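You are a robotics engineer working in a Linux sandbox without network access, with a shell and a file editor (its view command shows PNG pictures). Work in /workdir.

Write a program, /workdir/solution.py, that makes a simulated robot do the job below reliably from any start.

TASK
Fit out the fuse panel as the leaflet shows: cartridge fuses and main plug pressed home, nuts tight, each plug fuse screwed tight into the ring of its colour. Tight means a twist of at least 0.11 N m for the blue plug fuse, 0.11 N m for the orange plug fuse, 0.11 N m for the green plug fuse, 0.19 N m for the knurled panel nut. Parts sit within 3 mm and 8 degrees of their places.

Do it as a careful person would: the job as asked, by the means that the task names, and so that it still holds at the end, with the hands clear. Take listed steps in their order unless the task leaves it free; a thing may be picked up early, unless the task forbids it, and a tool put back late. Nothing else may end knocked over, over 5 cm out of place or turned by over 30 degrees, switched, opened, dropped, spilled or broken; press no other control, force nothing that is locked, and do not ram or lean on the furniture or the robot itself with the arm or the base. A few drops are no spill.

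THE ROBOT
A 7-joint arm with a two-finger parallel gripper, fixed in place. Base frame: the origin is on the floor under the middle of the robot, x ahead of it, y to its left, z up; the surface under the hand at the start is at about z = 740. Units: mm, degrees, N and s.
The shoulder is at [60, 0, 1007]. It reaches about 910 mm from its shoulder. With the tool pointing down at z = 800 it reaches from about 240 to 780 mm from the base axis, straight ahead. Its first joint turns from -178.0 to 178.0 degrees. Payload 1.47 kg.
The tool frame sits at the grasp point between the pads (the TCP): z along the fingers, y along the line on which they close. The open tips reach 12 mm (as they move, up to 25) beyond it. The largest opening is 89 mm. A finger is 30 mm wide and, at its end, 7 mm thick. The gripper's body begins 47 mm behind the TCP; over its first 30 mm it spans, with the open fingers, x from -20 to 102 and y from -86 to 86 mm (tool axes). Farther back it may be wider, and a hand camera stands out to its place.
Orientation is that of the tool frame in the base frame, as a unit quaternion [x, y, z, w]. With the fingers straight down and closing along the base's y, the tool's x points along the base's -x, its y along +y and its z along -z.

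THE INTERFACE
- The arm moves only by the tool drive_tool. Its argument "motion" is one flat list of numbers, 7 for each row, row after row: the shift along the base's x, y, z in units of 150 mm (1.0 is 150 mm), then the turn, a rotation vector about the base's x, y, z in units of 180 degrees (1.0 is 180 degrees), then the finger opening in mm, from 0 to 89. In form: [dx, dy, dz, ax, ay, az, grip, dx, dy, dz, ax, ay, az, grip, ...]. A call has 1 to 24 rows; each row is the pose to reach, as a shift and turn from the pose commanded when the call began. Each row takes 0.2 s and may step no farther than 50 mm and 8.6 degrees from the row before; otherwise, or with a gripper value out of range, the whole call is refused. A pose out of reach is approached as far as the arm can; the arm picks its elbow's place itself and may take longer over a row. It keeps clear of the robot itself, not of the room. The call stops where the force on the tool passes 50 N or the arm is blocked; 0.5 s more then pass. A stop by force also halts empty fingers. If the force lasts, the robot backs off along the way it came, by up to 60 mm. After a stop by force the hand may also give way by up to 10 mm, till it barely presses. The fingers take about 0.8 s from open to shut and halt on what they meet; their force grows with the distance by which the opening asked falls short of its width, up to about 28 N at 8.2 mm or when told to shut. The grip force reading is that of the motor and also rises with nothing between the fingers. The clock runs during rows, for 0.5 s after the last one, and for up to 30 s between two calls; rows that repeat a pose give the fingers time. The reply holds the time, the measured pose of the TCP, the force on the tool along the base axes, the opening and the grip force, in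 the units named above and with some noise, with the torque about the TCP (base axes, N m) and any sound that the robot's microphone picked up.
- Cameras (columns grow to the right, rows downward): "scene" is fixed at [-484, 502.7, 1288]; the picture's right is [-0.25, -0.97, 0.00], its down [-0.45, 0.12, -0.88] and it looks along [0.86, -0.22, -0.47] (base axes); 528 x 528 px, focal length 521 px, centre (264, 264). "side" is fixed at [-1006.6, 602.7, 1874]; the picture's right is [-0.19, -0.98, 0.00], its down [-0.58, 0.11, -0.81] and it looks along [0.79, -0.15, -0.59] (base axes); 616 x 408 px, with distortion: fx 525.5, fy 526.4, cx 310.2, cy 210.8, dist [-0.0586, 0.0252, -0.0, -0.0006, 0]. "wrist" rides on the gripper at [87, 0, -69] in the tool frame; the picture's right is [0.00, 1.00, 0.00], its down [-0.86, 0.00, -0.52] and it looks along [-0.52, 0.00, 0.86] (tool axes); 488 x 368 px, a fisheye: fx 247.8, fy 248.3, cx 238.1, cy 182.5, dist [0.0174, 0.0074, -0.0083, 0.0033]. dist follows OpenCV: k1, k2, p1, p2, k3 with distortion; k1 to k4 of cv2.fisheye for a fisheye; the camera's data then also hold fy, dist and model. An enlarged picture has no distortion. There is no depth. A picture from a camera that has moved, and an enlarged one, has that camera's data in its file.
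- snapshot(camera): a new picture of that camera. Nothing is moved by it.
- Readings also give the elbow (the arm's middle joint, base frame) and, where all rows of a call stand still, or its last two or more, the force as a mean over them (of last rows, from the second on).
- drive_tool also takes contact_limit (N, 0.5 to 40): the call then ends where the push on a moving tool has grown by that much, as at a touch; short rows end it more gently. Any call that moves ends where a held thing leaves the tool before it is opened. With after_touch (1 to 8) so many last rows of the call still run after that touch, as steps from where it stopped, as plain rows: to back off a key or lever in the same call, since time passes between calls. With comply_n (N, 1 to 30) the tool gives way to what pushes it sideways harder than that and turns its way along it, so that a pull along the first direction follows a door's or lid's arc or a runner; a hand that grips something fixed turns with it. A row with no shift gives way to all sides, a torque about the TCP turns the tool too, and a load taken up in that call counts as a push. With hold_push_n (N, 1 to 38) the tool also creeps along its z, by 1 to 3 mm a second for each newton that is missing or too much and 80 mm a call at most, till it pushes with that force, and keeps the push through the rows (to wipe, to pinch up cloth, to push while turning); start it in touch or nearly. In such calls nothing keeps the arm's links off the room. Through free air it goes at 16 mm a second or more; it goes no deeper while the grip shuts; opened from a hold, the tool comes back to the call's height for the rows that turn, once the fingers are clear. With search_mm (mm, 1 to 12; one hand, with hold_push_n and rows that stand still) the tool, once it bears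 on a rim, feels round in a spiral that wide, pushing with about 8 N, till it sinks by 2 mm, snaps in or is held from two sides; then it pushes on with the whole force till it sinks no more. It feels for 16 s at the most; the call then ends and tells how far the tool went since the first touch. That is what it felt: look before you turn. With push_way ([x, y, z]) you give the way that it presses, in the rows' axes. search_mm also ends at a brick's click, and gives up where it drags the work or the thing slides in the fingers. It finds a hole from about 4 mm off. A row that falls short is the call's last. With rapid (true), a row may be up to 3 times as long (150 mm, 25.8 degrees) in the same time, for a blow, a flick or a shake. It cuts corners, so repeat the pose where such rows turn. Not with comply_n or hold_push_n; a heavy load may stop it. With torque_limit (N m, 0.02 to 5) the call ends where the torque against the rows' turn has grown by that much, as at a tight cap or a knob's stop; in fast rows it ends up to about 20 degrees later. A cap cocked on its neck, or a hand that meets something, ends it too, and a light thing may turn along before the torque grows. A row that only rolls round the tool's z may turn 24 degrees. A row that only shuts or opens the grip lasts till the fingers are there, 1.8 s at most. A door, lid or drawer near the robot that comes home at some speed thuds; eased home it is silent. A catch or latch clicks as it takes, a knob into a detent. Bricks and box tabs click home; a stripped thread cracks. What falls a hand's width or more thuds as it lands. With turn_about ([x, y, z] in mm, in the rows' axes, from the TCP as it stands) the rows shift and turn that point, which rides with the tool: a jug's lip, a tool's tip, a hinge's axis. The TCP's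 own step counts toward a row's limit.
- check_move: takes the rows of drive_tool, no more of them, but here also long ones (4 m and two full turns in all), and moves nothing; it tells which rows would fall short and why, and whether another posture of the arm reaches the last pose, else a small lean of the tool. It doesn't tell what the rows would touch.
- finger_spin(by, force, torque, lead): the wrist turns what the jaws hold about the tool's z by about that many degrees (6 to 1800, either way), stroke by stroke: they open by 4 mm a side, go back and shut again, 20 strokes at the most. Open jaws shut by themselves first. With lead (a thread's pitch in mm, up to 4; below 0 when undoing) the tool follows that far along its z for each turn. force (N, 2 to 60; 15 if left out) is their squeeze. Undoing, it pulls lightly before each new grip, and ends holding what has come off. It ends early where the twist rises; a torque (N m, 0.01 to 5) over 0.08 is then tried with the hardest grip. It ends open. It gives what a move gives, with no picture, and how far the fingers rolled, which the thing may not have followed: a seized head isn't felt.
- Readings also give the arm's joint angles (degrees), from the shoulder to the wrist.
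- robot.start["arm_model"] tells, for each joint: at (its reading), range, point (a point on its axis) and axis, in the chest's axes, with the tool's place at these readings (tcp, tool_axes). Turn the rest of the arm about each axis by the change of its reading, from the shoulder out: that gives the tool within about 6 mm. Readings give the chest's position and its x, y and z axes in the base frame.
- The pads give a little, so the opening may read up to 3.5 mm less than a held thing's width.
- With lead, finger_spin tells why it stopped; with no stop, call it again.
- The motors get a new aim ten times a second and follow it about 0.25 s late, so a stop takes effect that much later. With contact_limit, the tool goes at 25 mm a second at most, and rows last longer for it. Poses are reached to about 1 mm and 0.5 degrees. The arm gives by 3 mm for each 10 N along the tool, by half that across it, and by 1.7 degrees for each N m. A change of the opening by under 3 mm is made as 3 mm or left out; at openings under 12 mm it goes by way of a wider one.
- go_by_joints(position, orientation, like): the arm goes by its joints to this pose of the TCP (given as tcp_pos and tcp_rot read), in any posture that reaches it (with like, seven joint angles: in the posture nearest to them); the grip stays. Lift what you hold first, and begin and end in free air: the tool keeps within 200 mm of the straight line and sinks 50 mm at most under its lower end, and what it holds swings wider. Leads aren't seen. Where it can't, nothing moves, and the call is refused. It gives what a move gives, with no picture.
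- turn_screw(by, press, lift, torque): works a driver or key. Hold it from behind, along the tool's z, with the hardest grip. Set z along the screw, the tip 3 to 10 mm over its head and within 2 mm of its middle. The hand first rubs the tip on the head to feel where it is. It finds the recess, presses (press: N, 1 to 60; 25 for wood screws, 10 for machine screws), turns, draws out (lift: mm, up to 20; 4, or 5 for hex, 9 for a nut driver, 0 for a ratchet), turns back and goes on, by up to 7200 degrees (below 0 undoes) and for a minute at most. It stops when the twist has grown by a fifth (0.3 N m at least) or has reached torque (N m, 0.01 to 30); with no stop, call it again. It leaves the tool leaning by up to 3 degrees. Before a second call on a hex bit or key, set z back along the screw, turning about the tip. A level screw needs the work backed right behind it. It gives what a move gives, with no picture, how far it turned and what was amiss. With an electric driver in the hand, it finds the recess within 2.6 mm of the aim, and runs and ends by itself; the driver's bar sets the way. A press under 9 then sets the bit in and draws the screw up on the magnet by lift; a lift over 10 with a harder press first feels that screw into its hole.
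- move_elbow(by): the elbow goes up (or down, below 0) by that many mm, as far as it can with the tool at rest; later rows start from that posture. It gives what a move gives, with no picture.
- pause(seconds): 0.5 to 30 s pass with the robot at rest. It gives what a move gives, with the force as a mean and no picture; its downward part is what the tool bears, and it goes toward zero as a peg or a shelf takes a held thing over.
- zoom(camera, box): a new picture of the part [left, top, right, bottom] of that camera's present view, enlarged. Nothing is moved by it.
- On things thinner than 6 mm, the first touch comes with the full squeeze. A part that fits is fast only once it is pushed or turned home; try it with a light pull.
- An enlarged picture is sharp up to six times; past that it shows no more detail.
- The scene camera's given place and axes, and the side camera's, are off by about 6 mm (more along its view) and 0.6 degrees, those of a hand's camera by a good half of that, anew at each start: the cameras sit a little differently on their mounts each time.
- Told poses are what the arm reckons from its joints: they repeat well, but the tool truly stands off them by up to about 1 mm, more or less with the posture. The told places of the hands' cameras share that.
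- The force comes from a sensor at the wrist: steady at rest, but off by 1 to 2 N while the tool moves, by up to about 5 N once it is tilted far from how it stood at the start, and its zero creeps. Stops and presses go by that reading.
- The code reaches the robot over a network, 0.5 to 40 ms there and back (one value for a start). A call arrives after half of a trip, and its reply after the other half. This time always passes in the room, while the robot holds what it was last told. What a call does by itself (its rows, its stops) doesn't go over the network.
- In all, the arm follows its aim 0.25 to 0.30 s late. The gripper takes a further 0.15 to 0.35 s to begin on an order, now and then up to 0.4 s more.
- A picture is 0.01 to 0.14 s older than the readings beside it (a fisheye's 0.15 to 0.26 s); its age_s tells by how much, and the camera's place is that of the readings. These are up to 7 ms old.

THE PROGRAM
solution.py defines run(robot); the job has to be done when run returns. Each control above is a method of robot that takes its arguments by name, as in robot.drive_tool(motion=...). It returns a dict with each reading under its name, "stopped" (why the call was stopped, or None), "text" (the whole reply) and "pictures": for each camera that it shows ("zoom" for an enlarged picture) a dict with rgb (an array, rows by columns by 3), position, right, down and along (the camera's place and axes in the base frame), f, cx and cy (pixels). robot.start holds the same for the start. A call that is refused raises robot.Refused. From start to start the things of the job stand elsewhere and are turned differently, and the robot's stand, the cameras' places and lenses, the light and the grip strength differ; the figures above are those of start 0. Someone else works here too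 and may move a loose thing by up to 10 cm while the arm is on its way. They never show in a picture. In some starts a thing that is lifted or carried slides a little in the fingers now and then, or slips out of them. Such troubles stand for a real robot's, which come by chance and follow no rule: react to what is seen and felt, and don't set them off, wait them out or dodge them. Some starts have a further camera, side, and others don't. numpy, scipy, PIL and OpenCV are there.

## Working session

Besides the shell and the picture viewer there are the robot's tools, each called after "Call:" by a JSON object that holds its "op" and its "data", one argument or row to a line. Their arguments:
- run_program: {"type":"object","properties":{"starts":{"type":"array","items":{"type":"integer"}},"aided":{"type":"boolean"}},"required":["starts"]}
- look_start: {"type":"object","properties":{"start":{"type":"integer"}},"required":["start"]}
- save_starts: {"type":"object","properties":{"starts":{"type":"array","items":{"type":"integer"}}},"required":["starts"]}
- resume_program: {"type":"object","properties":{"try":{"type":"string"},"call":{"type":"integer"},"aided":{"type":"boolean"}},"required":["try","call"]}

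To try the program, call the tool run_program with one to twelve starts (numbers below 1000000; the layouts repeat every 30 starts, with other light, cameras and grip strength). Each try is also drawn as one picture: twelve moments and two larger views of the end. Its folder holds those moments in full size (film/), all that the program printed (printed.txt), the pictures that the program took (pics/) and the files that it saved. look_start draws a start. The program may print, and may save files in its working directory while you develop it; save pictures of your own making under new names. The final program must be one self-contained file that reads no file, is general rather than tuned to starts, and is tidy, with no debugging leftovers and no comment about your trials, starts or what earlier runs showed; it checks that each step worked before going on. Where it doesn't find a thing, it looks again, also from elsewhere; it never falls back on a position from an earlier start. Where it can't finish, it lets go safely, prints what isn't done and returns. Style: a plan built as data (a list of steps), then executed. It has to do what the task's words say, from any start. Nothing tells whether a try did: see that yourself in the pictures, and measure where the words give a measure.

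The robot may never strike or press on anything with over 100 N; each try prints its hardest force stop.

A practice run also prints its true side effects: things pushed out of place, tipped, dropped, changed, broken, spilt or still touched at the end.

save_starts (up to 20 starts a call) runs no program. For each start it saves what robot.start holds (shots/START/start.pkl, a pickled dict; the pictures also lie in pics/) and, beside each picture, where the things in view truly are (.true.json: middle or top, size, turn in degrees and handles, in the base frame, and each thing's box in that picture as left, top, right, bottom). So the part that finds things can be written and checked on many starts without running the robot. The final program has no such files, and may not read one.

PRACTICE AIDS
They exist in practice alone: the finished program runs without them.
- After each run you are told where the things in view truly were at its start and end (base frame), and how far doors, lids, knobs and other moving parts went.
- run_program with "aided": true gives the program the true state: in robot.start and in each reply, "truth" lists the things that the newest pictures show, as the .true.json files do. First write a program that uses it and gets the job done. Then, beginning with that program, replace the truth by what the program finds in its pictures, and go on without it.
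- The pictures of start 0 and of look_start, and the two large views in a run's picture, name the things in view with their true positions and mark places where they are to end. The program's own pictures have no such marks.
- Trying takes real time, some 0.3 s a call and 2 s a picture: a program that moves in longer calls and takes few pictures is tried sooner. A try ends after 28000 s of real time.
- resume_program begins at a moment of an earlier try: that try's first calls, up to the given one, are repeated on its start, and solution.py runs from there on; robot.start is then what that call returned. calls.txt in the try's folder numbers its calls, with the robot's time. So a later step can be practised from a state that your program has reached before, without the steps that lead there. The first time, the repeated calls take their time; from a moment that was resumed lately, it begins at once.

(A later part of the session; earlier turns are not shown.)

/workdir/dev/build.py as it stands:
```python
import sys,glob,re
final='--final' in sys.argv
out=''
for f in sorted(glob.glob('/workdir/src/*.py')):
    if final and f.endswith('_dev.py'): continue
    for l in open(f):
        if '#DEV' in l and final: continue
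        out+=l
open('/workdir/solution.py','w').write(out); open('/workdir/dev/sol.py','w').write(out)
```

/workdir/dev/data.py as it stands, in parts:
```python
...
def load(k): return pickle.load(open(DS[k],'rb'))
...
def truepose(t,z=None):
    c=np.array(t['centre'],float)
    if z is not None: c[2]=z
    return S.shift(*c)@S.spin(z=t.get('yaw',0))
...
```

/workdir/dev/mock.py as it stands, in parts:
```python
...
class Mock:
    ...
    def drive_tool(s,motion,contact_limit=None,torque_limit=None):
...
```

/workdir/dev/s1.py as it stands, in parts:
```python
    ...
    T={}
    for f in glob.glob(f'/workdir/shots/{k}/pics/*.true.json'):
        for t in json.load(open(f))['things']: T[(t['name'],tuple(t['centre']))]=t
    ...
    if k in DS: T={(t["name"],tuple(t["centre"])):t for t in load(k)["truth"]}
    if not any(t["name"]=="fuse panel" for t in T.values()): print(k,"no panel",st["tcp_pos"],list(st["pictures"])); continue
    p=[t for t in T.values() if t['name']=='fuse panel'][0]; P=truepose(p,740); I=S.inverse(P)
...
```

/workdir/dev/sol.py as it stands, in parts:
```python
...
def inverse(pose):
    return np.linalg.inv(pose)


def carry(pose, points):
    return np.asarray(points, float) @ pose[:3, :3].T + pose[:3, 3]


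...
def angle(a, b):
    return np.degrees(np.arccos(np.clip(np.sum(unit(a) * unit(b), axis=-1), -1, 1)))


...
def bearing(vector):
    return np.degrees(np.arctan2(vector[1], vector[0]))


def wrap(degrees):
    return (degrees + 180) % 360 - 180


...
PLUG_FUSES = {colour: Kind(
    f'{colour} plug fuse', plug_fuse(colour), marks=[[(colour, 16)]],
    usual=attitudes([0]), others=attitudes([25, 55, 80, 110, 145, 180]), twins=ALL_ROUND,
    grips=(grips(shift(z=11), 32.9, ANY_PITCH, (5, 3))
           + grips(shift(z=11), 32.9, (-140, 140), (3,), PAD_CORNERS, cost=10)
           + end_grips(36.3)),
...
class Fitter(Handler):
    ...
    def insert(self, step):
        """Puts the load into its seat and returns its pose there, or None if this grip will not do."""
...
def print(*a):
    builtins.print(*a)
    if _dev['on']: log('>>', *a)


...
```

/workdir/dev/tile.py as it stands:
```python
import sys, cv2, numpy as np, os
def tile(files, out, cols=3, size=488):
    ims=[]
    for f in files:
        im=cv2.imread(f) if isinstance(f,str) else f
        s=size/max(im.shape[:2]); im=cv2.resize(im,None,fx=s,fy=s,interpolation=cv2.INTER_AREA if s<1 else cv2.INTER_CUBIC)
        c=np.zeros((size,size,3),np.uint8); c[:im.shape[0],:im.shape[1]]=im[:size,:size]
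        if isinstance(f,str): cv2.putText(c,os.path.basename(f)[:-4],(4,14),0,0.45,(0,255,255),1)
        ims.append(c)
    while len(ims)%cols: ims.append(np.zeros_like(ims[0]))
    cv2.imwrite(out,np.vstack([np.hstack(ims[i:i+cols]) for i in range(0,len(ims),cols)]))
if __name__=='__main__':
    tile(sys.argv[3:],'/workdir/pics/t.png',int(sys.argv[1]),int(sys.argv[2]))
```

Call:
{"op": "resume_program", "data": {
  "try": "036_start21",
  "call": 174
}}

```text
start 21: the program ran to its end; ended at 278 s after 5 calls; force stops 0; side effects: none; picture: runs/038_start21/film.png
truly, at the start (base frame, mm): panel cover middle [339.0, 301.0, 751.0], turned -44.0 degrees; cartridge fuse middle [213.0, 524.0, 761.0], turned -45.0 degrees; cartridge fuse middle [247.0, 558.0, 761.0], turned -45.0 degrees; knurled panel nut middle [267.0, 688.0, 747.0], turned 48.0 degrees; knurled panel nut middle [254.0, 465.0, 752.0], turned 48.0 degrees; blue plug fuse middle [664.0, 101.0, 758.0], turned -87.0 degrees; orange plug fuse middle [515.0, 76.0, 758.0], turned -70.0 degrees; green plug fuse middle [452.0, 110.0, 758.0], turned 142.0 degrees; blue plug fuse middle [684.0, 273.0, 758.0], turned -84.0 degrees; main plug middle [107.0, 467.0, 762.0], turned -17.0 degrees; fuse panel middle [463.0, 421.0, 763.0], turned -45.0 degrees; drilled fuse block middle [587.0, 191.0, 751.0], turned -45.0 degrees; fuse panel leaflet middle [625.0, 561.0, 873.0], turned -40.0 degrees; fuse parts board middle [233.0, 544.0, 752.0], turned -45.0 degrees
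truly, at the end (base frame, mm): panel cover middle [463.0, 421.0, 785.0], turned -45.0 degrees; knurled panel nut middle [267.0, 688.0, 747.0], turned 48.0 degrees; knurled panel nut middle [366.0, 518.0, 790.0], turned -166.0 degrees; blue plug fuse middle [664.0, 101.0, 758.0], turned -87.0 degrees; orange plug fuse middle [515.0, 76.0, 758.0], turned -70.0 degrees; green plug fuse middle [452.0, 110.0, 758.0], turned 142.0 degrees; blue plug fuse middle [684.0, 273.0, 758.0], turned -84.0 degrees; main plug middle [107.0, 467.0, 762.0], turned -17.0 degrees; fuse parts board middle [233.0, 544.0, 752.0], turned -45.0 degrees; fuse panel middle [463.0, 421.0, 763.0], turned -45.0 degrees; fuse panel leaflet middle [625.0, 561.0, 873.0], turned -40.0 degrees; projector bulb carton middle [170.0, 792.0, 749.0], turned -41.0 degrees; drilled fuse block middle [587.0, 191.0, 751.0], turned -45.0 degrees; green mailer right inner wall middle [3.0, 715.0, 741.0], turned to -0.0 degrees (shut 90.0, open 0.0); green mailer right wall top middle [-21.0, 740.0, 741.0], turned to -0.0 degrees (shut 90.0, open 0.0)
truly, parts that move: green mailer right inner wall turns from 90 (shut) to 0 (open) degrees: -0 at the start, -0 to -0 on the way, -0 at the end; green mailer right wall top turns from 90 (shut) to 0 (open) degrees: -0 at the start, -0 to -0 on the way, -0 at the end; green mailer right outer wall turns from 90 (shut) to 0 (open) degrees: -0 at the start, -0 to -0 on the way, -0 at the end; green mailer right front ear turns from 90 (shut) to 0 (open) degrees: -0 at the start, -0 to -0 on the way, -0 at the end
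t: 276.3
tcp_pos: [347.7, 507.2, 806.1]
tcp_rot: [-0.232, 0.905, 0.099, 0.343]
contact_force: [0.0, -0.7, -0.3]
moment: [0.11, -0.02, 0.07]
width: 30.4
grasp_force: 0.1
joint angles: [115.3, 40.8, -55.0, 129.4, -22.0, -8.3, -108.6]
elbow: [7.1, 212.1, 1209.0]
joints allow a turn about the tool's z of: [0.0, -120.0]
chest position: [0.1, 0.0, 1007.1]
chest axes: [[1.0, 0.0, 0.0], [0.0, 1.0, 0.0], [0.0, 0.0, 1.0]]
stops so far: 2
stopped in row 1: the arm was blocked (arm near the robot's body); the commanded pose is now the measured one
[[-0.66 -0.49  0.57]
 [-0.35  0.87  0.34]
 [-0.67  0.02 -0.75]]
t: 277.2
tcp_pos: [347.8, 507.2, 806.1]
tcp_rot: [-0.232, 0.905, 0.099, 0.343]
contact_force: [0.1, -0.9, 0.0]
mean force: [0.05, -0.85, -0.19]
moment: [0.11, 0.03, 0.08]
width: 30.4
grasp_force: 0.0
joint angles: [115.3, 40.8, -55.0, 129.4, -22.0, -8.3, -108.6]
elbow: [7.1, 212.1, 1209.0]
joints allow a turn about the tool's z of: [0.0, -120.0]
chest position: [0.1, 0.0, 1007.1]
chest axes: [[1.0, 0.0, 0.0], [0.0, 1.0, 0.0], [0.0, 0.0, 1.0]]
stops so far: 2
t: 278.3
tcp_pos: [347.7, 507.2, 806.1]
tcp_rot: [-0.232, 0.905, 0.099, 0.343]
contact_force: [0.0, -0.7, -0.1]
moment: [0.1, 0.0, 0.07]
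width: 30.4
grasp_force: 0.0
joint angles: [115.3, 40.8, -55.0, 129.4, -22.0, -8.3, -108.6]
elbow: [7.1, 212.1, 1209.0]
joints allow a turn about the tool's z of: [0.0, -120.0]
chest position: [0.1, 0.0, 1007.1]
chest axes: [[1.0, 0.0, 0.0], [0.0, 1.0, 0.0], [0.0, 0.0, 1.0]]
stops so far: 3
stopped in row 1: the arm was blocked (arm near the robot's body); the commanded pose is now the measured one
```

```bash
cd /workdir; grep -h "near the robot\|blocked" runs/0*/trace.txt | cut -c1-330 | tail -12; grep -l "near the robot" runs/0*/trace.txt; cat > solution.py <<'E'
import numpy as np
from scipy.spatial.transform import Rotation
def show(r): print([l for l in r['text'].split('\n') if not l.startswith(('chest','tcp_rot','moment','width','grasp','joints allow'))])
def run(robot):
    s=robot.start
    R=Rotation.from_quat(s['tcp_rot']).as_matrix()
    d=(np.array([0,0,12])-32*R[:,2])/150
    print(robot.check_move(motion=[*d,0,0,0,31])['text'])
    print(robot.check_move(motion=[0,0,.2,0,0,0,31])['text'])
    show(robot.move_elbow(by=300))
    show(robot.drive_tool(motion=[*(d/2),0,0,0,31,*d,0,0,0,31],contact_limit=12))
    show(robot.move_elbow(by=300))
    show(robot.drive_tool(motion=[0,0,.1,0,0,0,31,0,0,.2,0,0,0,31],contact_limit=12))
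E
```

```text
(no output)
```

Call:
{"op": "resume_program", "data": {
  "try": "036_start21",
  "call": 174
}}

```text
start 21: the program ran to its end; ended at 283 s after 6 calls; force stops 0; side effects: none; picture: runs/039_start21/film.png
truly, at the start (base frame, mm): panel cover middle [339.0, 301.0, 751.0], turned -44.0 degrees; cartridge fuse middle [213.0, 524.0, 761.0], turned -45.0 degrees; cartridge fuse middle [247.0, 558.0, 761.0], turned -45.0 degrees; knurled panel nut middle [267.0, 688.0, 747.0], turned 48.0 degrees; knurled panel nut middle [254.0, 465.0, 752.0], turned 48.0 degrees; blue plug fuse middle [664.0, 101.0, 758.0], turned -87.0 degrees; orange plug fuse middle [515.0, 76.0, 758.0], turned -70.0 degrees; green plug fuse middle [452.0, 110.0, 758.0], turned 142.0 degrees; blue plug fuse middle [684.0, 273.0, 758.0], turned -84.0 degrees; main plug middle [107.0, 467.0, 762.0], turned -17.0 degrees; fuse panel middle [463.0, 421.0, 763.0], turned -45.0 degrees; drilled fuse block middle [587.0, 191.0, 751.0], turned -45.0 degrees; fuse panel leaflet middle [625.0, 561.0, 873.0], turned -40.0 degrees; fuse parts board middle [233.0, 544.0, 752.0], turned -45.0 degrees
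truly, at the end (base frame, mm): panel cover middle [463.0, 421.0, 785.0], turned -45.0 degrees; knurled panel nut middle [267.0, 688.0, 747.0], turned 48.0 degrees; knurled panel nut middle [366.0, 518.0, 790.0], turned -166.0 degrees; blue plug fuse middle [664.0, 101.0, 758.0], turned -87.0 degrees; orange plug fuse middle [515.0, 76.0, 758.0], turned -70.0 degrees; green plug fuse middle [452.0, 110.0, 758.0], turned 142.0 degrees; blue plug fuse middle [684.0, 273.0, 758.0], turned -84.0 degrees; main plug middle [107.0, 467.0, 762.0], turned -17.0 degrees; fuse parts board middle [233.0, 544.0, 752.0], turned -45.0 degrees; fuse panel middle [463.0, 421.0, 763.0], turned -45.0 degrees; fuse panel leaflet middle [625.0, 561.0, 873.0], turned -40.0 degrees; projector bulb carton middle [170.0, 792.0, 749.0], turned -41.0 degrees; green mailer right inner wall middle [3.0, 715.0, 741.0], turned to -0.0 degrees (shut 90.0, open 0.0); drilled fuse block middle [587.0, 191.0, 751.0], turned -45.0 degrees; green mailer right wall top middle [-21.0, 740.0, 741.0], turned to -0.0 degrees (shut 90.0, open 0.0)
truly, parts that move: green mailer right inner wall turns from 90 (shut) to 0 (open) degrees: -0 at the start, -0 to -0 on the way, -0 at the end; green mailer right wall top turns from 90 (shut) to 0 (open) degrees: -0 at the start, -0 to -0 on the way, -0 at the end
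every row is in reach
every row is in reach
['t: 278.3', 'tcp_pos: [348.4, 507.2, 806.3]', 'contact_force: [-0.2, -0.4, -0.4]', 'joint angles: [85.4, 27.6, -26.4, 119.4, -89.9, 10.7, -56.8]', 'elbow: [97.0, 175.0, 1245.0]', 'out of reach, approached as far as the arm can: row 1', 'stops so far: 2']
['t: 280.5', 'tcp_pos: [329.3, 496.2, 841.3]', 'contact_force: [-0.3, -1.2, -0.5]', 'joint angles: [86.6, 19.1, -25.2, 125.3, -83.5, 14.4, -65.0]', 'elbow: [91.2, 139.0, 1268.2]', 'stops so far: 2']
['t: 281.3', 'tcp_pos: [329.3, 496.4, 841.6]', 'contact_force: [-0.2, -0.9, -0.4]', 'joint angles: [86.6, 19.0, -25.2, 125.3, -83.4, 14.4, -65.0]', 'elbow: [91.2, 139.0, 1268.2]', 'out of reach, approached as far as the arm can: row 1', 'stops so far: 2']
['t: 283.1', 'tcp_pos: [329.9, 496.2, 871.6]', 'contact_force: [-0.4, -0.9, -0.1]', 'joint angles: [85.6, 14.4, -23.6, 126.7, -76.2, 16.7, -74.0]', 'elbow: [89.9, 117.0, 1278.9]', 'stops so far: 2']
```

```bash
cd /workdir; grep -n -A22 "===== main plug 0" runs/037_start23/log.txt | cut -c1-220; grep "board" runs/037_start23/log.txt | head -3; ls runs/037_start23/*plug.jpg | head -4; python3 dev/tile.py 1 1000 $(ls runs/037_start23/*plug.jpg | sed -n 2p)
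```

```text
192:847/1319 ===== main plug 0
193-851/1325 examine main plug 0.79 at [-387.9  -17.9   19.2] tilt 92.8
194-856/1331 examine main plug 0.78 at [-388.5  -17.6   20.7] tilt 93.7
195-856/1331 grip cost inf onward 0.00 width 11.80 gap 16 pitch 0.00 posture [682.2  100.64  93.68  82.85]
196-856/1331 >> main plug: the main plug cannot be gripped where it lies
197-856/1331 ===== main plug 1
198-876/1352 follow panel 0.80 [ 0.28  0.46  0.74  0.06  0.04 -0.13]
199-876/1352 board 0.09 0.83 [-278.57  -58.06   -0.     -0.     -0.      6.21]
200-876/1353 block 0.58 0.88 [250.37 -74.19   0.    -0.     0.     0.11]
201-876/1353 carton 0.52 0.55 [-470.78   55.47    0.      0.      0.      4.2 ]
202-876/1354 sightings [('main ', 0.21, -382, -20), ('green', 0.19, -505, -135), ('nut', 0.45, -525, 215), ('nut', 0.3, 107, -283)]
203-886/1365 follow panel 0.86 [-0.45  0.13 -0.48 -0.16  0.07  0.12]
204-886/1365 inspect 0.03 at [-43.9   2.2  40.8] tilt 4.6
205-890/1371 examine main plug 0.87 at [-388.4  -18.4   20.2] tilt 93.5
206-895/1376 examine main plug 0.77 at [-388.4  -18.3   20.4] tilt 92.6
207-895/1376 grip cost inf onward 0.00 width 11.80 gap 16 pitch 0.00 posture [682.44 100.32  92.59  82.93]
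208-895/1376 >> main plug: the main plug cannot be gripped where it lies
209-895/1376 ===== main plug 2
210-912/1394 follow panel 0.77 [ 0.75  0.15  0.12  0.13 -0.03 -0.14]
211-912/1395 board 0.08 0.83 [-278.77  -58.32   -0.     -0.     -0.      6.19]
212-912/1395 block 0.57 0.88 [250.22 -74.5    0.     0.    -0.     0.09]
213-912/1396 carton 0.50 0.61 [-470.17   54.71   -0.      0.      0.      3.62]
214-912/1397 sightings [('main ', 0.24, -383, -25), ('green', 0.2, -503, -98), ('nut', 0.39, -522, 212), ('nut', 0.22, 60, 68), ('nut', 0.2, 112, 78)]
44/68 board 0.50 0.86 [-278.28  -60.89   -0.     -0.     -0.      6.42]
876/1352 board 0.09 0.83 [-278.57  -58.06   -0.     -0.     -0.      6.21]
912/1395 board 0.08 0.83 [-278.77  -58.32   -0.     -0.     -0.      6.19]
runs/037_start23/d064_851_plug.jpg
runs/037_start23/d065_851_plug.jpg
runs/037_start23/d066_856_plug.jpg
runs/037_start23/d070_886_plug.jpg
```

View /workdir/pics/t.png

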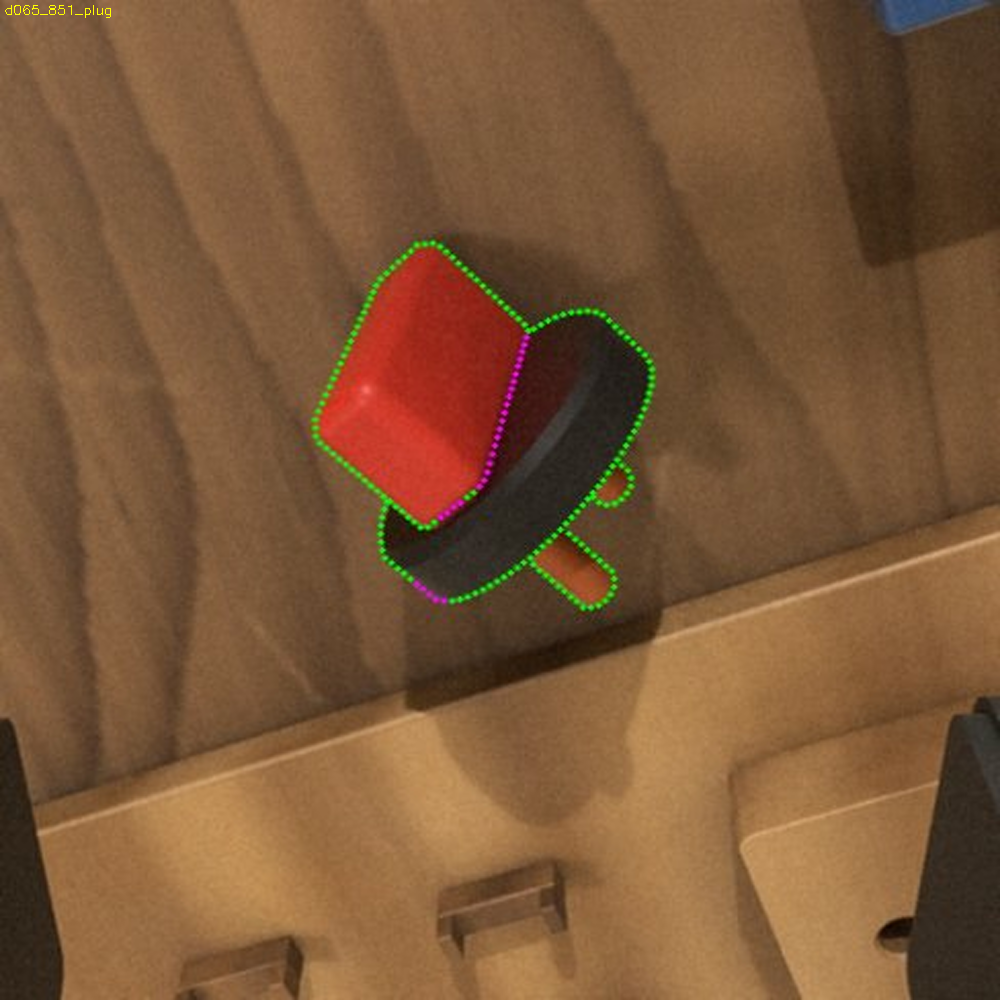

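```bash
cd /workdir; awk '$2>385 && $2<470' runs/036_start24/calls.txt | tr '\n' ';'; ls runs/036_start24/pics | grep png | tr '\n' ' '; grep -n -A14 "===== nut 2 0" runs/037_start24/log.txt | cut -c1-200;  grep -n "wall" runs/037_start24/log.txt
```

```text
243 386.9 s drive_tool;244 386.9 s zoom;245 391.1 s drive_tool;246 393.3 s drive_tool;247 393.3 s zoom;248 395.4 s drive_tool;249 397.1 s drive_tool;250 398.7 s drive_tool;251 400.0 s drive_tool;252 402.0 s drive_tool;253 405.5 s drive_tool;254 405.5 s zoom;255 406.8 s drive_tool;256 408.0 s drive_tool;257 410.1 s drive_tool;258 411.2 s drive_tool;259 413.6 s drive_tool;260 415.0 s drive_tool;261 416.4 s drive_tool;262 416.4 s zoom;263 420.1 s drive_tool;264 420.1 s zoom;265 424.3 s drive_tool;266 426.3 s drive_tool;267 426.3 s zoom;268 428.2 s drive_tool;269 430.0 s drive_tool;270 431.6 s drive_tool;271 432.7 s drive_tool;272 434.7 s drive_tool;273 439.9 s drive_tool;274 439.9 s zoom;275 440.4 s snapshot;276 441.5 s drive_tool;277 442.2 s drive_tool;278 443.0 s drive_tool;279 444.6 s drive_tool;280 445.4 s drive_tool;281 446.1 s drive_tool;282 446.9 s drive_tool;283 447.6 s drive_tool;284 449.3 s drive_tool;285 450.4 s drive_tool;286 452.7 s drive_tool;287 453.4 s drive_tool;288 454.3 s move_elbow;289 456.5 s drive_tool;290 457.6 s drive_tool;291 459.2 s drive_tool;292 460.9 s drive_tool;293 462.3 s drive_tool;294 463.3 s drive_tool;295 464.8 s drive_tool;296 467.1 s drive_tool;297 468.6 s drive_tool;298 469.7 s move_elbow;000_scene.png 000_side.png 000_wrist.png 007_wrist.png 010_wrist.png 013_wrist.png 017_wrist.png 019_wrist.png 021_wrist.png 025_zoom.png 028_zoom.png 030_zoom.png 034_zoom.png 039_zoom.png 042_zoom.png 046_zoom.png 055_zoom.png 056_wrist.png 080_zoom.png 082_zoom.png 083_wrist.png 086_zoom.png 088_zoom.png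 092_zoom.png 102_zoom.png 103_wrist.png 128_zoom.png 130_zoom.png 131_wrist.png 134_zoom.png 136_zoom.png 139_wrist.png 147_wrist.png 158_zoom.png 160_zoom.png 162_zoom.png 165_zoom.png 168_zoom.png 177_zoom.png 178_wrist.png 275_zoom.png 277_zoom.png 278_wrist.png 280_zoom.png 283_zoom.png 286_zoom.png 293_zoom.png 302_zoom.png 304_zoom.png 307_zoom.png 315_zoom.png 316_wrist.png 342_wrist.png 345_wrist.png 348_wrist.png 351_wrist.png 354_wrist.png 358_zoom.png 360_zoom.png 361_wrist.png 363_zoom.png 367_zoom.png 370_zoom.png 373_zoom.png 375_zoom.png 377_zoom.png 380_zoom.png 382_zoom.png 387_wrist.png 389_wrist.png 391_wrist.png 394_wrist.png 397_wrist.png 404_zoom.png 406_zoom.png 407_wrist.png 409_zoom.png 411_zoom.png 413_zoom.png 415_zoom.png 418_zoom.png 420_zoom.png 422_zoom.png 424_zoom.png 429_wrist.png 432_wrist.png 435_wrist.png 438_wrist.png 441_wrist.png 444_zoom.png 446_zoom.png 447_wrist.png 449_zoom.png 451_zoom.png 454_zoom.png 456_zoom.png 459_zoom.png 462_zoom.png 468_wrist.png 470_wrist.png 472_wrist.png 475_wrist.png 478_wrist.png 482_zoom.png 484_zoom.png 485_wrist.png 487_zoom.png 489_zoom.png 491_zoom.png 494_zoom.png 496_zoom.png 498_zoom.png 503_wrist.png 505_wrist.png 507_wrist.png 510_wrist.png 513_wrist.png 518_zoom.png 520_zoom.png 521_wrist.png 523_zoom.png 525_zoom.png 527_zoom.png 529_zoom.png 531_zoom.png 533_zoom.png 539_wrist.png 541_wrist.png 543_wrist.png 545_wrist.png 548_wrist.png 552_zoom.png 554_zoom.png 555_wrist.png 557_zoom.png 559_zoom.png 561_zoom.png 564_zoom.png 569_wrist.png 571_wrist.png 573_wrist.png 576_wrist.png 579_wrist.png 583_zoom.png 585_zoom.png 586_wrist.png 588_zoom.png 590_zoom.png 593_zoom.png 595_zoom.png 597_zoom.png 599_zoom.png 604_wrist.png 607_wrist.png 609_wrist.png 611_wrist.png 614_wrist.png 618_zoom.png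 621_zoom.png 622_wrist.png 624_zoom.png 626_zoom.png 628_zoom.png 630_zoom.png 632_zoom.png 634_zoom.png 640_wrist.png 642_wrist.png 645_wrist.png 649_wrist.png 652_wrist.png 656_zoom.png 658_zoom.png 659_wrist.png 661_zoom.png 665_zoom.png 667_zoom.png 670_zoom.png 672_zoom.png 678_wrist.png 680_wrist.png 683_wrist.png 686_wrist.png 689_wrist.png 693_zoom.png 695_zoom.png 696_wrist.png 698_zoom.png 700_zoom.png 702_zoom.png 705_zoom.png 708_zoom.png 711_zoom.png 713_zoom.png 718_wrist.png 720_wrist.png 722_wrist.png 725_wrist.png 728_wrist.png 732_zoom.png 734_zoom.png 735_wrist.png 737_zoom.png 741_zoom.png 743_zoom.png 746_zoom.png 748_zoom.png 750_zoom.png 97:414/690 ===== nut 2 0
98-416/696 examine nut 0.65 at [-178.    29.2    9.2] tilt 87.7
99-420/705 examine nut 0.72 at [-179.5   30.1   11.3] tilt 88.5
100-420/705 grip cost 374.13 onward 300.00 width 23.70 gap 16 pitch 90.00 posture [587.39 -59.15   1.47   1.26]
101-426/715 hover 0.71 [-0.44  0.5  -0.44]
102-434/726 rest 90 43.01
103-438/731 in hand nut 0.66 0.66 [ 0.04  0.42  0.52 -0.   -1.7  -0.33] held [-3.72  0.44 24.61] at [-371.   -90.1   40.1] tilt 88.2
104-438/732 rest 90 34.01
105-442/736 set down at [-372.1  -89.3   11.9] tilt 89.8
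106-448/743 examine nut 0.69 at [-371.9  -90.2   10.5] tilt 89.9
107-452/749 examine nut 0.60 at [-372.4  -89.8   11.2] tilt 90.9
108-452/749 grip cost 56.18 onward 4.01 width 23.70 gap 16 pitch 40.00 posture [424.43  17.75  50.91   8.84]
109-460/754 hover 0.54 [ 0.03 -0.26  0.01]
110-474/772 in hand nut 0.00 0.67 [ 0.54  0.2   0.74 -0.16  0.53  0.13] held [-5.02  0.2  25.58] at [137.1  -0.8  76. ] tilt 0.8
111-474/772 in hand nut 0.35 0.67 [ 8.63  2.47  6.87  0.53 23.81 -0.54] held [ 6.23  2.44 33.35] at [132.9  -1.9  62.8] tilt 24.1
6:28/43 wall 418.00 0.00 leaflet [ 99.42 112.61   0.     0.     0.    -0.  ]
8:45/68 wall 416.00 -0.00 leaflet [100.49 113.22  -0.02   0.    -0.     0.86]
```

View /workdir/runs/036_start24/film.png

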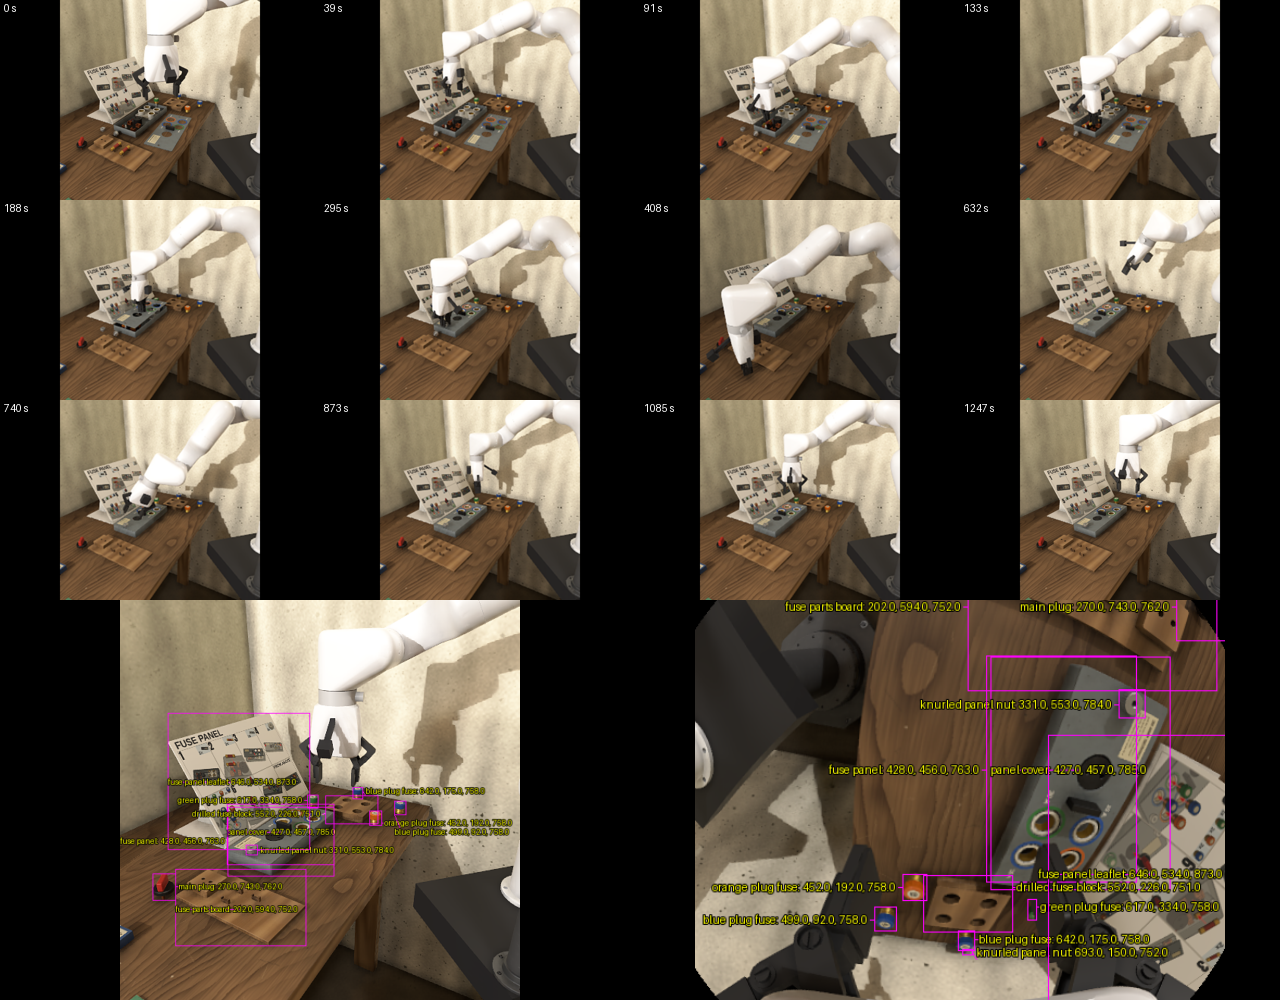

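```bash
cd /workdir; P=runs/036_start24/pics; python3 dev/tile.py 3 420 $P/315_zoom.png $P/316_wrist.png $P/342_wrist.png $P/354_wrist.png $P/358_zoom.png $P/360_zoom.png; grep -n -A16 "in hand nut 0.35" runs/037_start24/log.txt | cut -c1-200; cat dev/mk.sh; cat dev/mock.py
```

```text
111:474/772 in hand nut 0.35 0.67 [ 8.63  2.47  6.87  0.53 23.81 -0.54] held [ 6.23  2.44 33.35] at [132.9  -1.9  62.8] tilt 24.1
112-474/773 follow panel 0.83 [-0.78  0.68 -0.92 -0.08 -0.06 -0.03]
113-479/780   felt [0. 0.] height 7.42 side [-0.31  0.48] [-1.01  0.28] [-1.4  0.  -0.5]
114-499/809   stroke 326.72 left 6.48 z 812.10 off [-0.41  1.12] [-3.3  1.   0.2] twist 0.05 24.10 27.80 None
115-512/833   stroke 301.84 left 5.65 z 810.70 off [-0.41  1.22] [-0.2  2.2  0.1] twist 0.03 24.10 28.00 None
116-527/855   stroke 300.84 left 4.81 z 810.80 off [-0.11  1.32] [-1.7  1.8  0. ] twist 0.04 24.10 27.80 None
117-541/875   stroke 299.95 left 3.98 z 810.30 off [0.19 1.62] [-0.6  3.   0.2] twist 0.03 24.10 27.80 None
118-555/902   stroke 299.44 left 3.14 z 808.50 off [-0.41  1.32] [-2.1  2.5  0.4] twist 0.01 24.10 27.50 None
119-569/935   stroke 300.32 left 2.31 z 808.30 off [-0.01  1.42] [-1.7  2.3  0.3] twist 0.02 24.10 27.90 None
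120-582/968   stroke 292.09 left 1.50 z 807.30 off [-0.31  1.12] [-1.2  2.6  0.6] twist 0.04 24.10 28.40 None
121-594/983       ! ['stopped in row 8: the torque grew by the amount asked; the commanded pose is now the measured one']
122-594/983   stroke 45.88 left 1.37 z 807.00 off [ 0.29 -0.48] [-0.6  1.2  0.2] twist -0.05 24.10 28.00 stopped in row 8: the torque grew by the amount asked; the commanded pose is now the measured o
123-604/995     twist 0.09 -149.20 [-0.4  1.1  0.3] 806.70
124-605/996     twist 0.10 -146.70 [-0.3  0.3  0.1] 806.70
125-606/998     twist 0.08 -143.70 [-0.2  0.1  0.4] 806.70
126-606/1000     twist 0.07 -140.90 [-0.5  0.3  0.5] 806.70
127-607/1002     twist 0.09 -138.10 [-0.2 -0.1  0.2] 806.70
#!/bin/bash
python3 mock.py -v "$@" 2>&1 | grep -E "^grip|not done|robot|cannot|no grip|Error|^rest" | cut -c1-72 | awk '{printf "%s|", ($1=="grip"? int($3)","int($5)",g"$9",p"int($11) : $0"\n")}'
# A crude stand-in for the robot: perfect moves, vision replaced by the truth. Only for catching errors in the planners.
from data import *
from sol import *
import builtins
S._dev['say']='-v' in sys.argv
class Refused(Exception): pass
NAME={'knurled panel nut':PANEL_NUT,'panel cover':PANEL_COVER,'cartridge fuse':CARTRIDGE_FUSE,'main plug':PLUG,**{k.name:k for k in PLUG_FUSES.values()}}
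TILT={}
class Mock:
    Refused=Refused
    def __init__(s,k):
        s.D=D=load(k); s.start=D['start']; s.T=toolof(s.start); s.w=88.8; s.t=0; s.j7=s.start['joint angles'][6]; s.held=None; s.tw=0; s.F=0; s.pics=0; s.calls=0
        s.panel=truepose(th(D,'fuse panel')[0],740); s.parts=[]; s.extra=[]
        for t in D['truth']:
            if t['name'] in NAME:
                kind=NAME[t['name']]; P=truepose(t)
                if kind is PANEL_COVER: P[2,3]=740
                elif kind is CARTRIDGE_FUSE: P=P@spin(y=90+t['tilt'])
                else: P=P@spin(x=t['tilt'])
                if kind.name.split()[-1] in TILT:
                    tl,hd=TILT[kind.name.split()[-1]]; P=s.panel@shift(-375,-120)@spin(z=hd)@kind.resting(tl)[0]; s.extra.append(Sighting(kind,P[:3,3],3))
                s.parts.append([kind,P])
        s.mount=inverse(s.T)@View(s.start['pictures']['wrist'],None).told
    def reply(s,stop=None,text=''):
        s.calls+=1
        return dict(t=s.t,tcp_pos=list(s.T[:3,3]),tcp_rot=list(Rot.from_matrix(s.T[:3,:3]).as_quat()),contact_force=[0,0,s.F],moment=[0,0,s.tw],width=s.w,stopped=stop,text=text,pictures={},grasp_force=0,**{'joint angles':[bearing(outward(carry(s.T,(0,0,-247)))),0,0,0,0,0,s.j7]})
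    def seat(s,P):
        return min(PLAN,key=lambda st:np.linalg.norm((s.panel@st.seat)[:2,3]-P[:2,3]))
    def drive_tool(s,motion,contact_limit=None,torque_limit=None):
        rows=np.array(motion).reshape(-1,7); assert len(rows)<=24; T0=last=s.T; txt=''; s.t+=.5; stop=None; s.tw=0
        for r in rows:
            T=shift(*r[:3]*150)@turned(T0,spin(*r[3:6]*180)); tb=turn_between(last,T); roll=np.linalg.norm(np.cross(tb,last[:3,2]))<.5 and apart(T,last)<1
            if apart(T,last)>50 or np.linalg.norm(tb)>(24.01 if roll else 8.6): raise Refused(f'row {apart(T,last)} {tb}')
            s.t+=max(.2,apart(T,last)/25 if contact_limit else 0); last=T
            if posture(T)[0]>649: builtins.print('OUT OF REACH',posture(T)[0]); return s.reply(None,'out of reach')
            s.j7+=wrap(posture(T)[1]-s.j7)
            if abs(s.j7)>175: builtins.print('J7',s.j7)
            if r[6]==0 and not s.held and s.w>0:
                p=min(s.parts,key=lambda p:np.linalg.norm(p[1][:3,3]-carry(T,(0,0,22)))); s.t+=1
                if np.linalg.norm(p[1][:3,3]-carry(T,(0,0,22)))<20:
                    s.held=(p,inverse(T)@p[1]); s.w=min(p[0].grips,key=lambda g:abs(g.width-s.w+10)+100*abs(abs(g.tool[2,1])-abs((inverse(p[1])@T)[2,1]))).width
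                else: s.w=0
            elif r[6]>0: s.held=None; s.t+=(s.w!=r[6]); s.w=r[6]
            s.F=0
            if s.held:
                p,h=s.held; P=T@h; st=s.seat(P); Z=s.panel@st.seat
                if np.hypot(*(P-Z)[:2,3])<3:
                    rest=Z[2,3]+{'nut':5.7,'cov':0,'car':4,'mai':8}.get(p[0].name[:3],5)
                    if contact_limit and P[2,3]<rest: T=shift(z=rest-P[2,3])@T; stop='touch'
                    if p[0] is PLUG and P[2,3]<rest+1: s.F=12
                    if isinstance(st.fasten,Screw) and P[2,3]<Z[2,3]: s.tw=.02*(Z[2,3]-P[2,3])/st.fasten.pitch*360+.3*(len(rows)==1 and Z[2,3]-P[2,3]>.01); stop='torque' if torque_limit and s.tw>.1 else None
                low=carry(T@h,p[0].points)[:,2].min()
                if low<739.9: T=shift(z=740-low)@T; stop='touch' if contact_limit else None
                p[1]=T@h
            elif s.w==0:
                p=min(s.parts,key=lambda p:np.linalg.norm(p[1][:3,3]-carry(T,(0,0,32)))); Z=s.panel@s.seat(p[1]).seat
                if apart(Z,p[1])<10:
                    top=carry(Z,p[0].points)[:,2].max()+tip_reach(0)
                    if T[2,3]<top: T=shift(z=top-T[2,3])@T; s.F=40; p[1][2,3]=Z[2,3]; txt='heard: snap'; stop='touch' if contact_limit else None
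            s.T=T
            if stop: break
        return s.reply(stop,txt)
    def pic(s,name):
        s.pics+=1; C=s.T@s.mount
        return dict(pictures={name:{**s.start['pictures']['wrist'],'position':C[:3,3],'right':C[:3,0],'down':C[:3,1],'along':C[:3,2]}})
    def snapshot(s,camera): return s.pic('wrist')
    def zoom(s,camera,box): return s.pic('zoom')
def go(k):
    R=Mock(k); D=R.D; cal=pickle.load(open('/workdir/dev/cal.pkl','rb'))
    def meas(kind,shape,guesses,views,limit,*a):
        c=[p for p in R.parts if p[0] is kind and apart(p[1],guesses[0])<limit+8]
        return (min(c,key=lambda p:apart(p[1],guesses[0]))[1].copy(),.9) if c else (guesses[0],0)
    S.measure=meas; S.Bench.follow_panel=lambda self,*a: self.panel
    S.Bench.search_panel=lambda self,*a: setattr(self,'panel',R.panel)
    def calib(eye,*a): eye.fix=cal[k][0]; return R.panel,.9
    S.calibrate=calib; S.prepare=lambda f,st: st; S.Fitter.ATTEMPTS=1
    def sweep(self):
        SWEEP(self); return [mk(v[1],v[2],self.camera.eye) for v in D['views'][:3]]
    S.Handler.sweep=sweep
    def spot(self,views):
        SPOT(self,views)
        if R.extra: self.forget(R.extra[0].point); self.sightings+=R.extra
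    S.Bench.spot_parts=spot
    def ring(self,step):
        self.look_at((self.bench.panel@step.seat)[:3,3],45); return dict(zip(SOCKETS,['blue','orange','green','blue']))[tuple(step.seat[:2,3])]
    S.Fitter.ring_colour=ring
    S.Eye.learn_wood=(lambda f:lambda self,px: f(self,px))(LW)
    t0=time.time(); S.run(R); builtins.print('start',k,'robot',round(R.t),'calls',R.calls,'pics',R.pics,'cpu',round(time.time()-t0))
SPOT=S.Bench.spot_parts; SWEEP=S.Handler.sweep; LW=S.Eye.learn_wood
if __name__=='__main__':
    for k in sys.argv[1:]:
        if k!='-v': go(int(k))
```

View /workdir/pics/t.png

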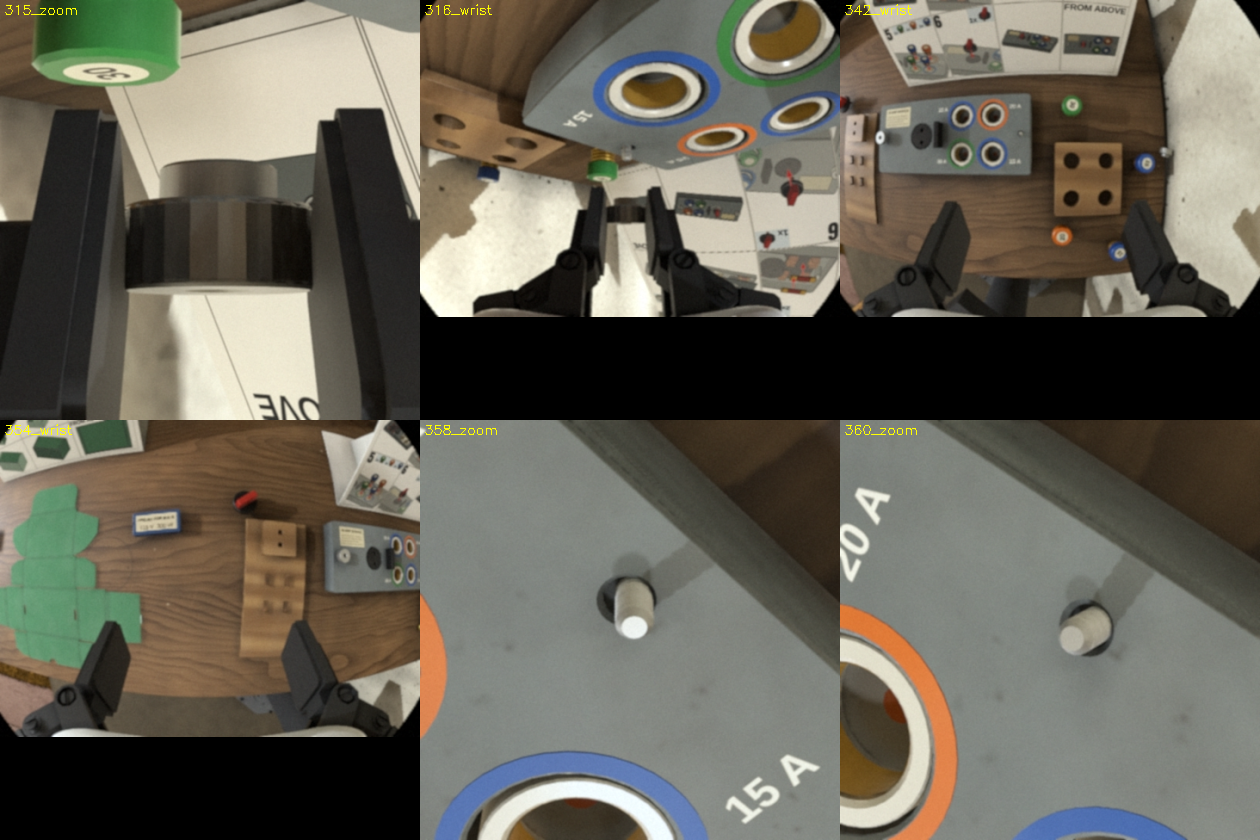

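```bash
cd /workdir; python3 dev/build.py; cat dev/data.py
```

```text
import pickle,glob,numpy as np
from scipy.spatial.transform import Rotation as Rot
fs=sorted(glob.glob('/workdir/runs/009*/data.pkl')+glob.glob('/workdir/runs/010*/data.pkl'),key=lambda f:int(f.split('start')[1].split('/')[0]))
DS={int(f.split('start')[1].split('/')[0]):f for f in fs}
def load(k): return pickle.load(open(DS[k],'rb'))
def th(D,name): return [t for t in D['truth'] if t['name']==name]
import cv2, sys, time
sys.path.insert(0,'/workdir/dev')
import sol as S
from tile import tile
np.set_printoptions(precision=2,suppress=True,linewidth=200)
def toolof(r): return S.frame(r['tcp_pos'],Rot.from_quat(r['tcp_rot']).as_matrix())
def mk(r,p,eye):
    T=toolof(r); return S.View(p,eye,[S.carry(T,s) for s in S.finger_solids(r['width'])+[S.PALM]])
def truepose(t,z=None):
    c=np.array(t['centre'],float)
    if z is not None: c[2]=z
    return S.shift(*c)@S.spin(z=t.get('yaw',0))
def overlay(view,shape,pose,z=2,stacked=False,reach=1.,im=None,crop=None):
    if im is None: im=cv2.resize(view.picture['rgb'][:,:,::-1],None,fx=z,fy=z,interpolation=cv2.INTER_CUBIC)
    im=np.ascontiguousarray(im)
    m=S.edge_marks(view,S.ordered(shape,pose,view,stacked),pose,reach)
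    P=view.project(S.carry(pose,m[:,:3]))
    for u,w in zip((P+.5)*z-.5,m[:,7]): cv2.circle(im,(int(u[0]*16),int(u[1]*16)),14,(0,255,0) if w>.2 else (255,0,255),-1,cv2.LINE_AA,4)
    cs,_=cv2.findContours(cv2.resize((1-view.seen()).astype(np.uint8),None,fx=z,fy=z,interpolation=cv2.INTER_NEAREST),cv2.RETR_LIST,cv2.CHAIN_APPROX_NONE); cv2.drawContours(im,cs,-1,(255,255,0),1)
    return im
import json
def loadpic(f):
    p=json.load(open(f.replace('.png','.json'))); p['rgb']=cv2.imread(f)[:,:,::-1].copy(); return p
def loadkeep(f):
    K=pickle.load(open(f,'rb')); eye=S.Eye(K['views'][0][0]); eye.fix=K['fix']; eye.wood=K['wood']
    return [S.View(p,eye,c) for p,c in K['views']],K
```

Call:
{"op": "save_starts", "data": {
  "starts": [20,21,22,23,24,25,26,27,28,29]
}}

```text
shots/20: start.pkl, pics/000_scene.true.json, pics/000_wrist.true.json, pics/000_side.true.json
shots/21: start.pkl, pics/000_scene.true.json, pics/000_wrist.true.json, pics/000_side.true.json
shots/22: start.pkl, pics/000_scene.true.json, pics/000_wrist.true.json, pics/000_side.true.json
shots/23: start.pkl, pics/000_scene.true.json, pics/000_wrist.true.json, pics/000_side.true.json
shots/24: start.pkl, pics/000_scene.true.json, pics/000_wrist.true.json, pics/000_side.true.json
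shots/25: start.pkl, pics/000_scene.true.json, pics/000_wrist.true.json, pics/000_side.true.json
shots/26: start.pkl, pics/000_scene.true.json, pics/000_wrist.true.json, pics/000_side.true.json
shots/27: start.pkl, pics/000_scene.true.json, pics/000_wrist.true.json, pics/000_side.true.json
shots/28: start.pkl, pics/000_scene.true.json, pics/000_wrist.true.json, pics/000_side.true.json
shots/29: start.pkl, pics/000_scene.true.json, pics/000_wrist.true.json, pics/000_side.true.json
```

```bash
cd /workdir/dev; cat > lay.py <<'E'
from data import *
def layout(k):
    T={}
    for f in glob.glob(f'/workdir/shots/{k}/pics/*.true.json'):
        J=json.load(open(f)); J=J if isinstance(J,list) else J.get('things',J.get('truth'))
        for t in J: T[(t['name'],tuple(np.round(t['centre'])))]=t
    return list(T.values())
if __name__=='__main__':
  R={}
  for k in range(30):
    L=layout(k); p=[t for t in L if t['name']=='fuse panel']
    if not p: print(k,'no panel'); continue
    P=truepose(p[0],740); print(k,p[0]['centre'][:2],p[0]['yaw'],end=' | ')
    for t in L:
        n=t['name'].replace('blue ','').replace('orange ','').replace('green ','')
        if 'mailer' in n: continue
        q=S.carry(S.inverse(P),t['centre']); R.setdefault(n,[]).append([*q,t.get('tilt',0),np.hypot(*t['centre'][:2]),S.wrap(t.get('yaw',0)-p[0]['yaw'])])
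  print()
  for n,v in R.items():
    v=np.array(v); print(n,len(v),v.min(0).round(),v.max(0).round(), sorted(set((int(round(a)),int(round(b/5)*5)) for a,b in v[:,2:4])) if len(v)<150 else '')
E
python3 lay.py; python3 - <<'E'
import sys; sys.path.insert(0,'/workdir/dev')
from data import *
from scipy.spatial import ConvexHull
for K,com in ((S.PLUG,(0,0,2)),(S.PLUG,(0,0,0)),(S.PANEL_NUT,(0,0,1.5)),(S.PLUG_FUSES['blue'],(0,0,3))):
    H=ConvexHull(K.points); out=set()
    for simp,eq in zip(H.simplices,H.equations):
        n=eq[:3]; d=-(n@com+eq[3]); p=np.array(com)+n*d
        if np.all(H.equations[:,:3]@p+H.equations[:,3]<1e-3):
            out.add((round(float(S.angle(-n,S.UP))),round(float(abs(S.wrap(2*S.bearing(-n))/2))) if K is S.PLUG else 0,round(float(d),1)))
    print(K.name,sorted(out))
E
```

```text
0 [463.0, 421.0] -45.0 | 1 [675.0, 20.0] -90.0 | 2 no panel
3 no panel
4 no panel
5 no panel
6 [534.0, 279.0] -45.0 | 7 no panel
8 [499.0, 385.0] -45.0 | 9 [392.0, 421.0] -45.0 | 10 [463.0, 350.0] -45.0 | 11 no panel
12 no panel
13 [463.0, 421.0] -45.0 | 14 [392.0, 421.0] -45.0 | 15 no panel
16 no panel
17 no panel
18 no panel
19 [463.0, 491.0] -45.0 | 20 [525.0, 70.0] -90.0 | 21 [463.0, 421.0] -45.0 | 22 [499.0, 315.0] -45.0 | 23 [463.0, 350.0] -45.0 | 24 [428.0, 456.0] -45.0 | 25 [463.0, 421.0] -45.0 | 26 no panel
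27 [569.0, 385.0] -45.0 | 28 no panel
29 [625.0, -30.0] -90.0 | 
panel cover 17 [ -22. -182.   11.    0.  356.   -6.] [  23. -154.   11.    0.  521.  174.] [(11, 0)]
cartridge fuse 34 [-284. -129.   21.    8.  477.   -3.] [-237.    7.   21.    8.  682.   13.] [(21, 10)]
knurled panel nut 34 [-426. -236.    7.    0.  391. -160.] [-177.  161.   15.   90.  865.  162.] [(7, 0), (9, 10), (12, 90), (15, 0)]
plug fuse 68 [ 197. -234.   15.    0.  362. -179.] [382. 165.  18.  80. 812. 178.] [(15, 80), (18, 0)]
main plug 17 [-390. -247.   18.    0.  356. -150.] [-211.  129.   22.  125.  834.  165.] [(18, 125), (21, 95), (22, 0)]
fuse panel 17 [ -0.   0.  23.   0. 530.   0.] [  0.   0.  23.   0. 687.   0.] [(23, 0)]
drilled fuse block 10 [ 249. -114.   11.    0.  485.  -11.] [251. -75.  11.   0. 660.   0.] [(11, 0)]
fuse parts board 12 [-282.  -76.   12.    0.  528.   -3.] [-238.  -54.   12.    0.  665.    7.] [(12, 0)]
fuse panel leaflet 8 [-115.  212.  133.    0.  769.  -10.] [105. 243. 133.   0. 859.   7.] [(133, 0)]
main plug [(0, 0, 24.0), (38, 90, 20.2), (59, 28, 22.8), (61, 17, 22.9), (63, 6, 22.9), (96, 6, 20.9), (96, 17, 20.9), (97, 0, 20.9), (97, 28, 20.8), (128, 90, 16.0), (180, 0, 20.2)]
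main plug [(0, 0, 22.0), (38, 90, 18.6), (61, 17, 21.9), (63, 6, 22.0), (90, 6, 21.1), (90, 17, 21.1), (90, 28, 21.1), (90, 39, 21.1), (90, 51, 21.1), (90, 62, 21.1), (90, 73, 21.1), (90, 84, 21.1), (96, 6, 21.1), (96, 17, 21.1), (97, 0, 21.2), (97, 28, 21.1), (101, 39, 20.9), (128, 90, 17.3), (180, 0, 22.2)]
nut [(0, 0, 8.8), (47, 0, 11.5), (90, 0, 12.1), (180, 0, 5.8)]
blue plug fuse [(0, 0, 21.0), (78, 0, 15.7), (180, 0, 15.3)]
```

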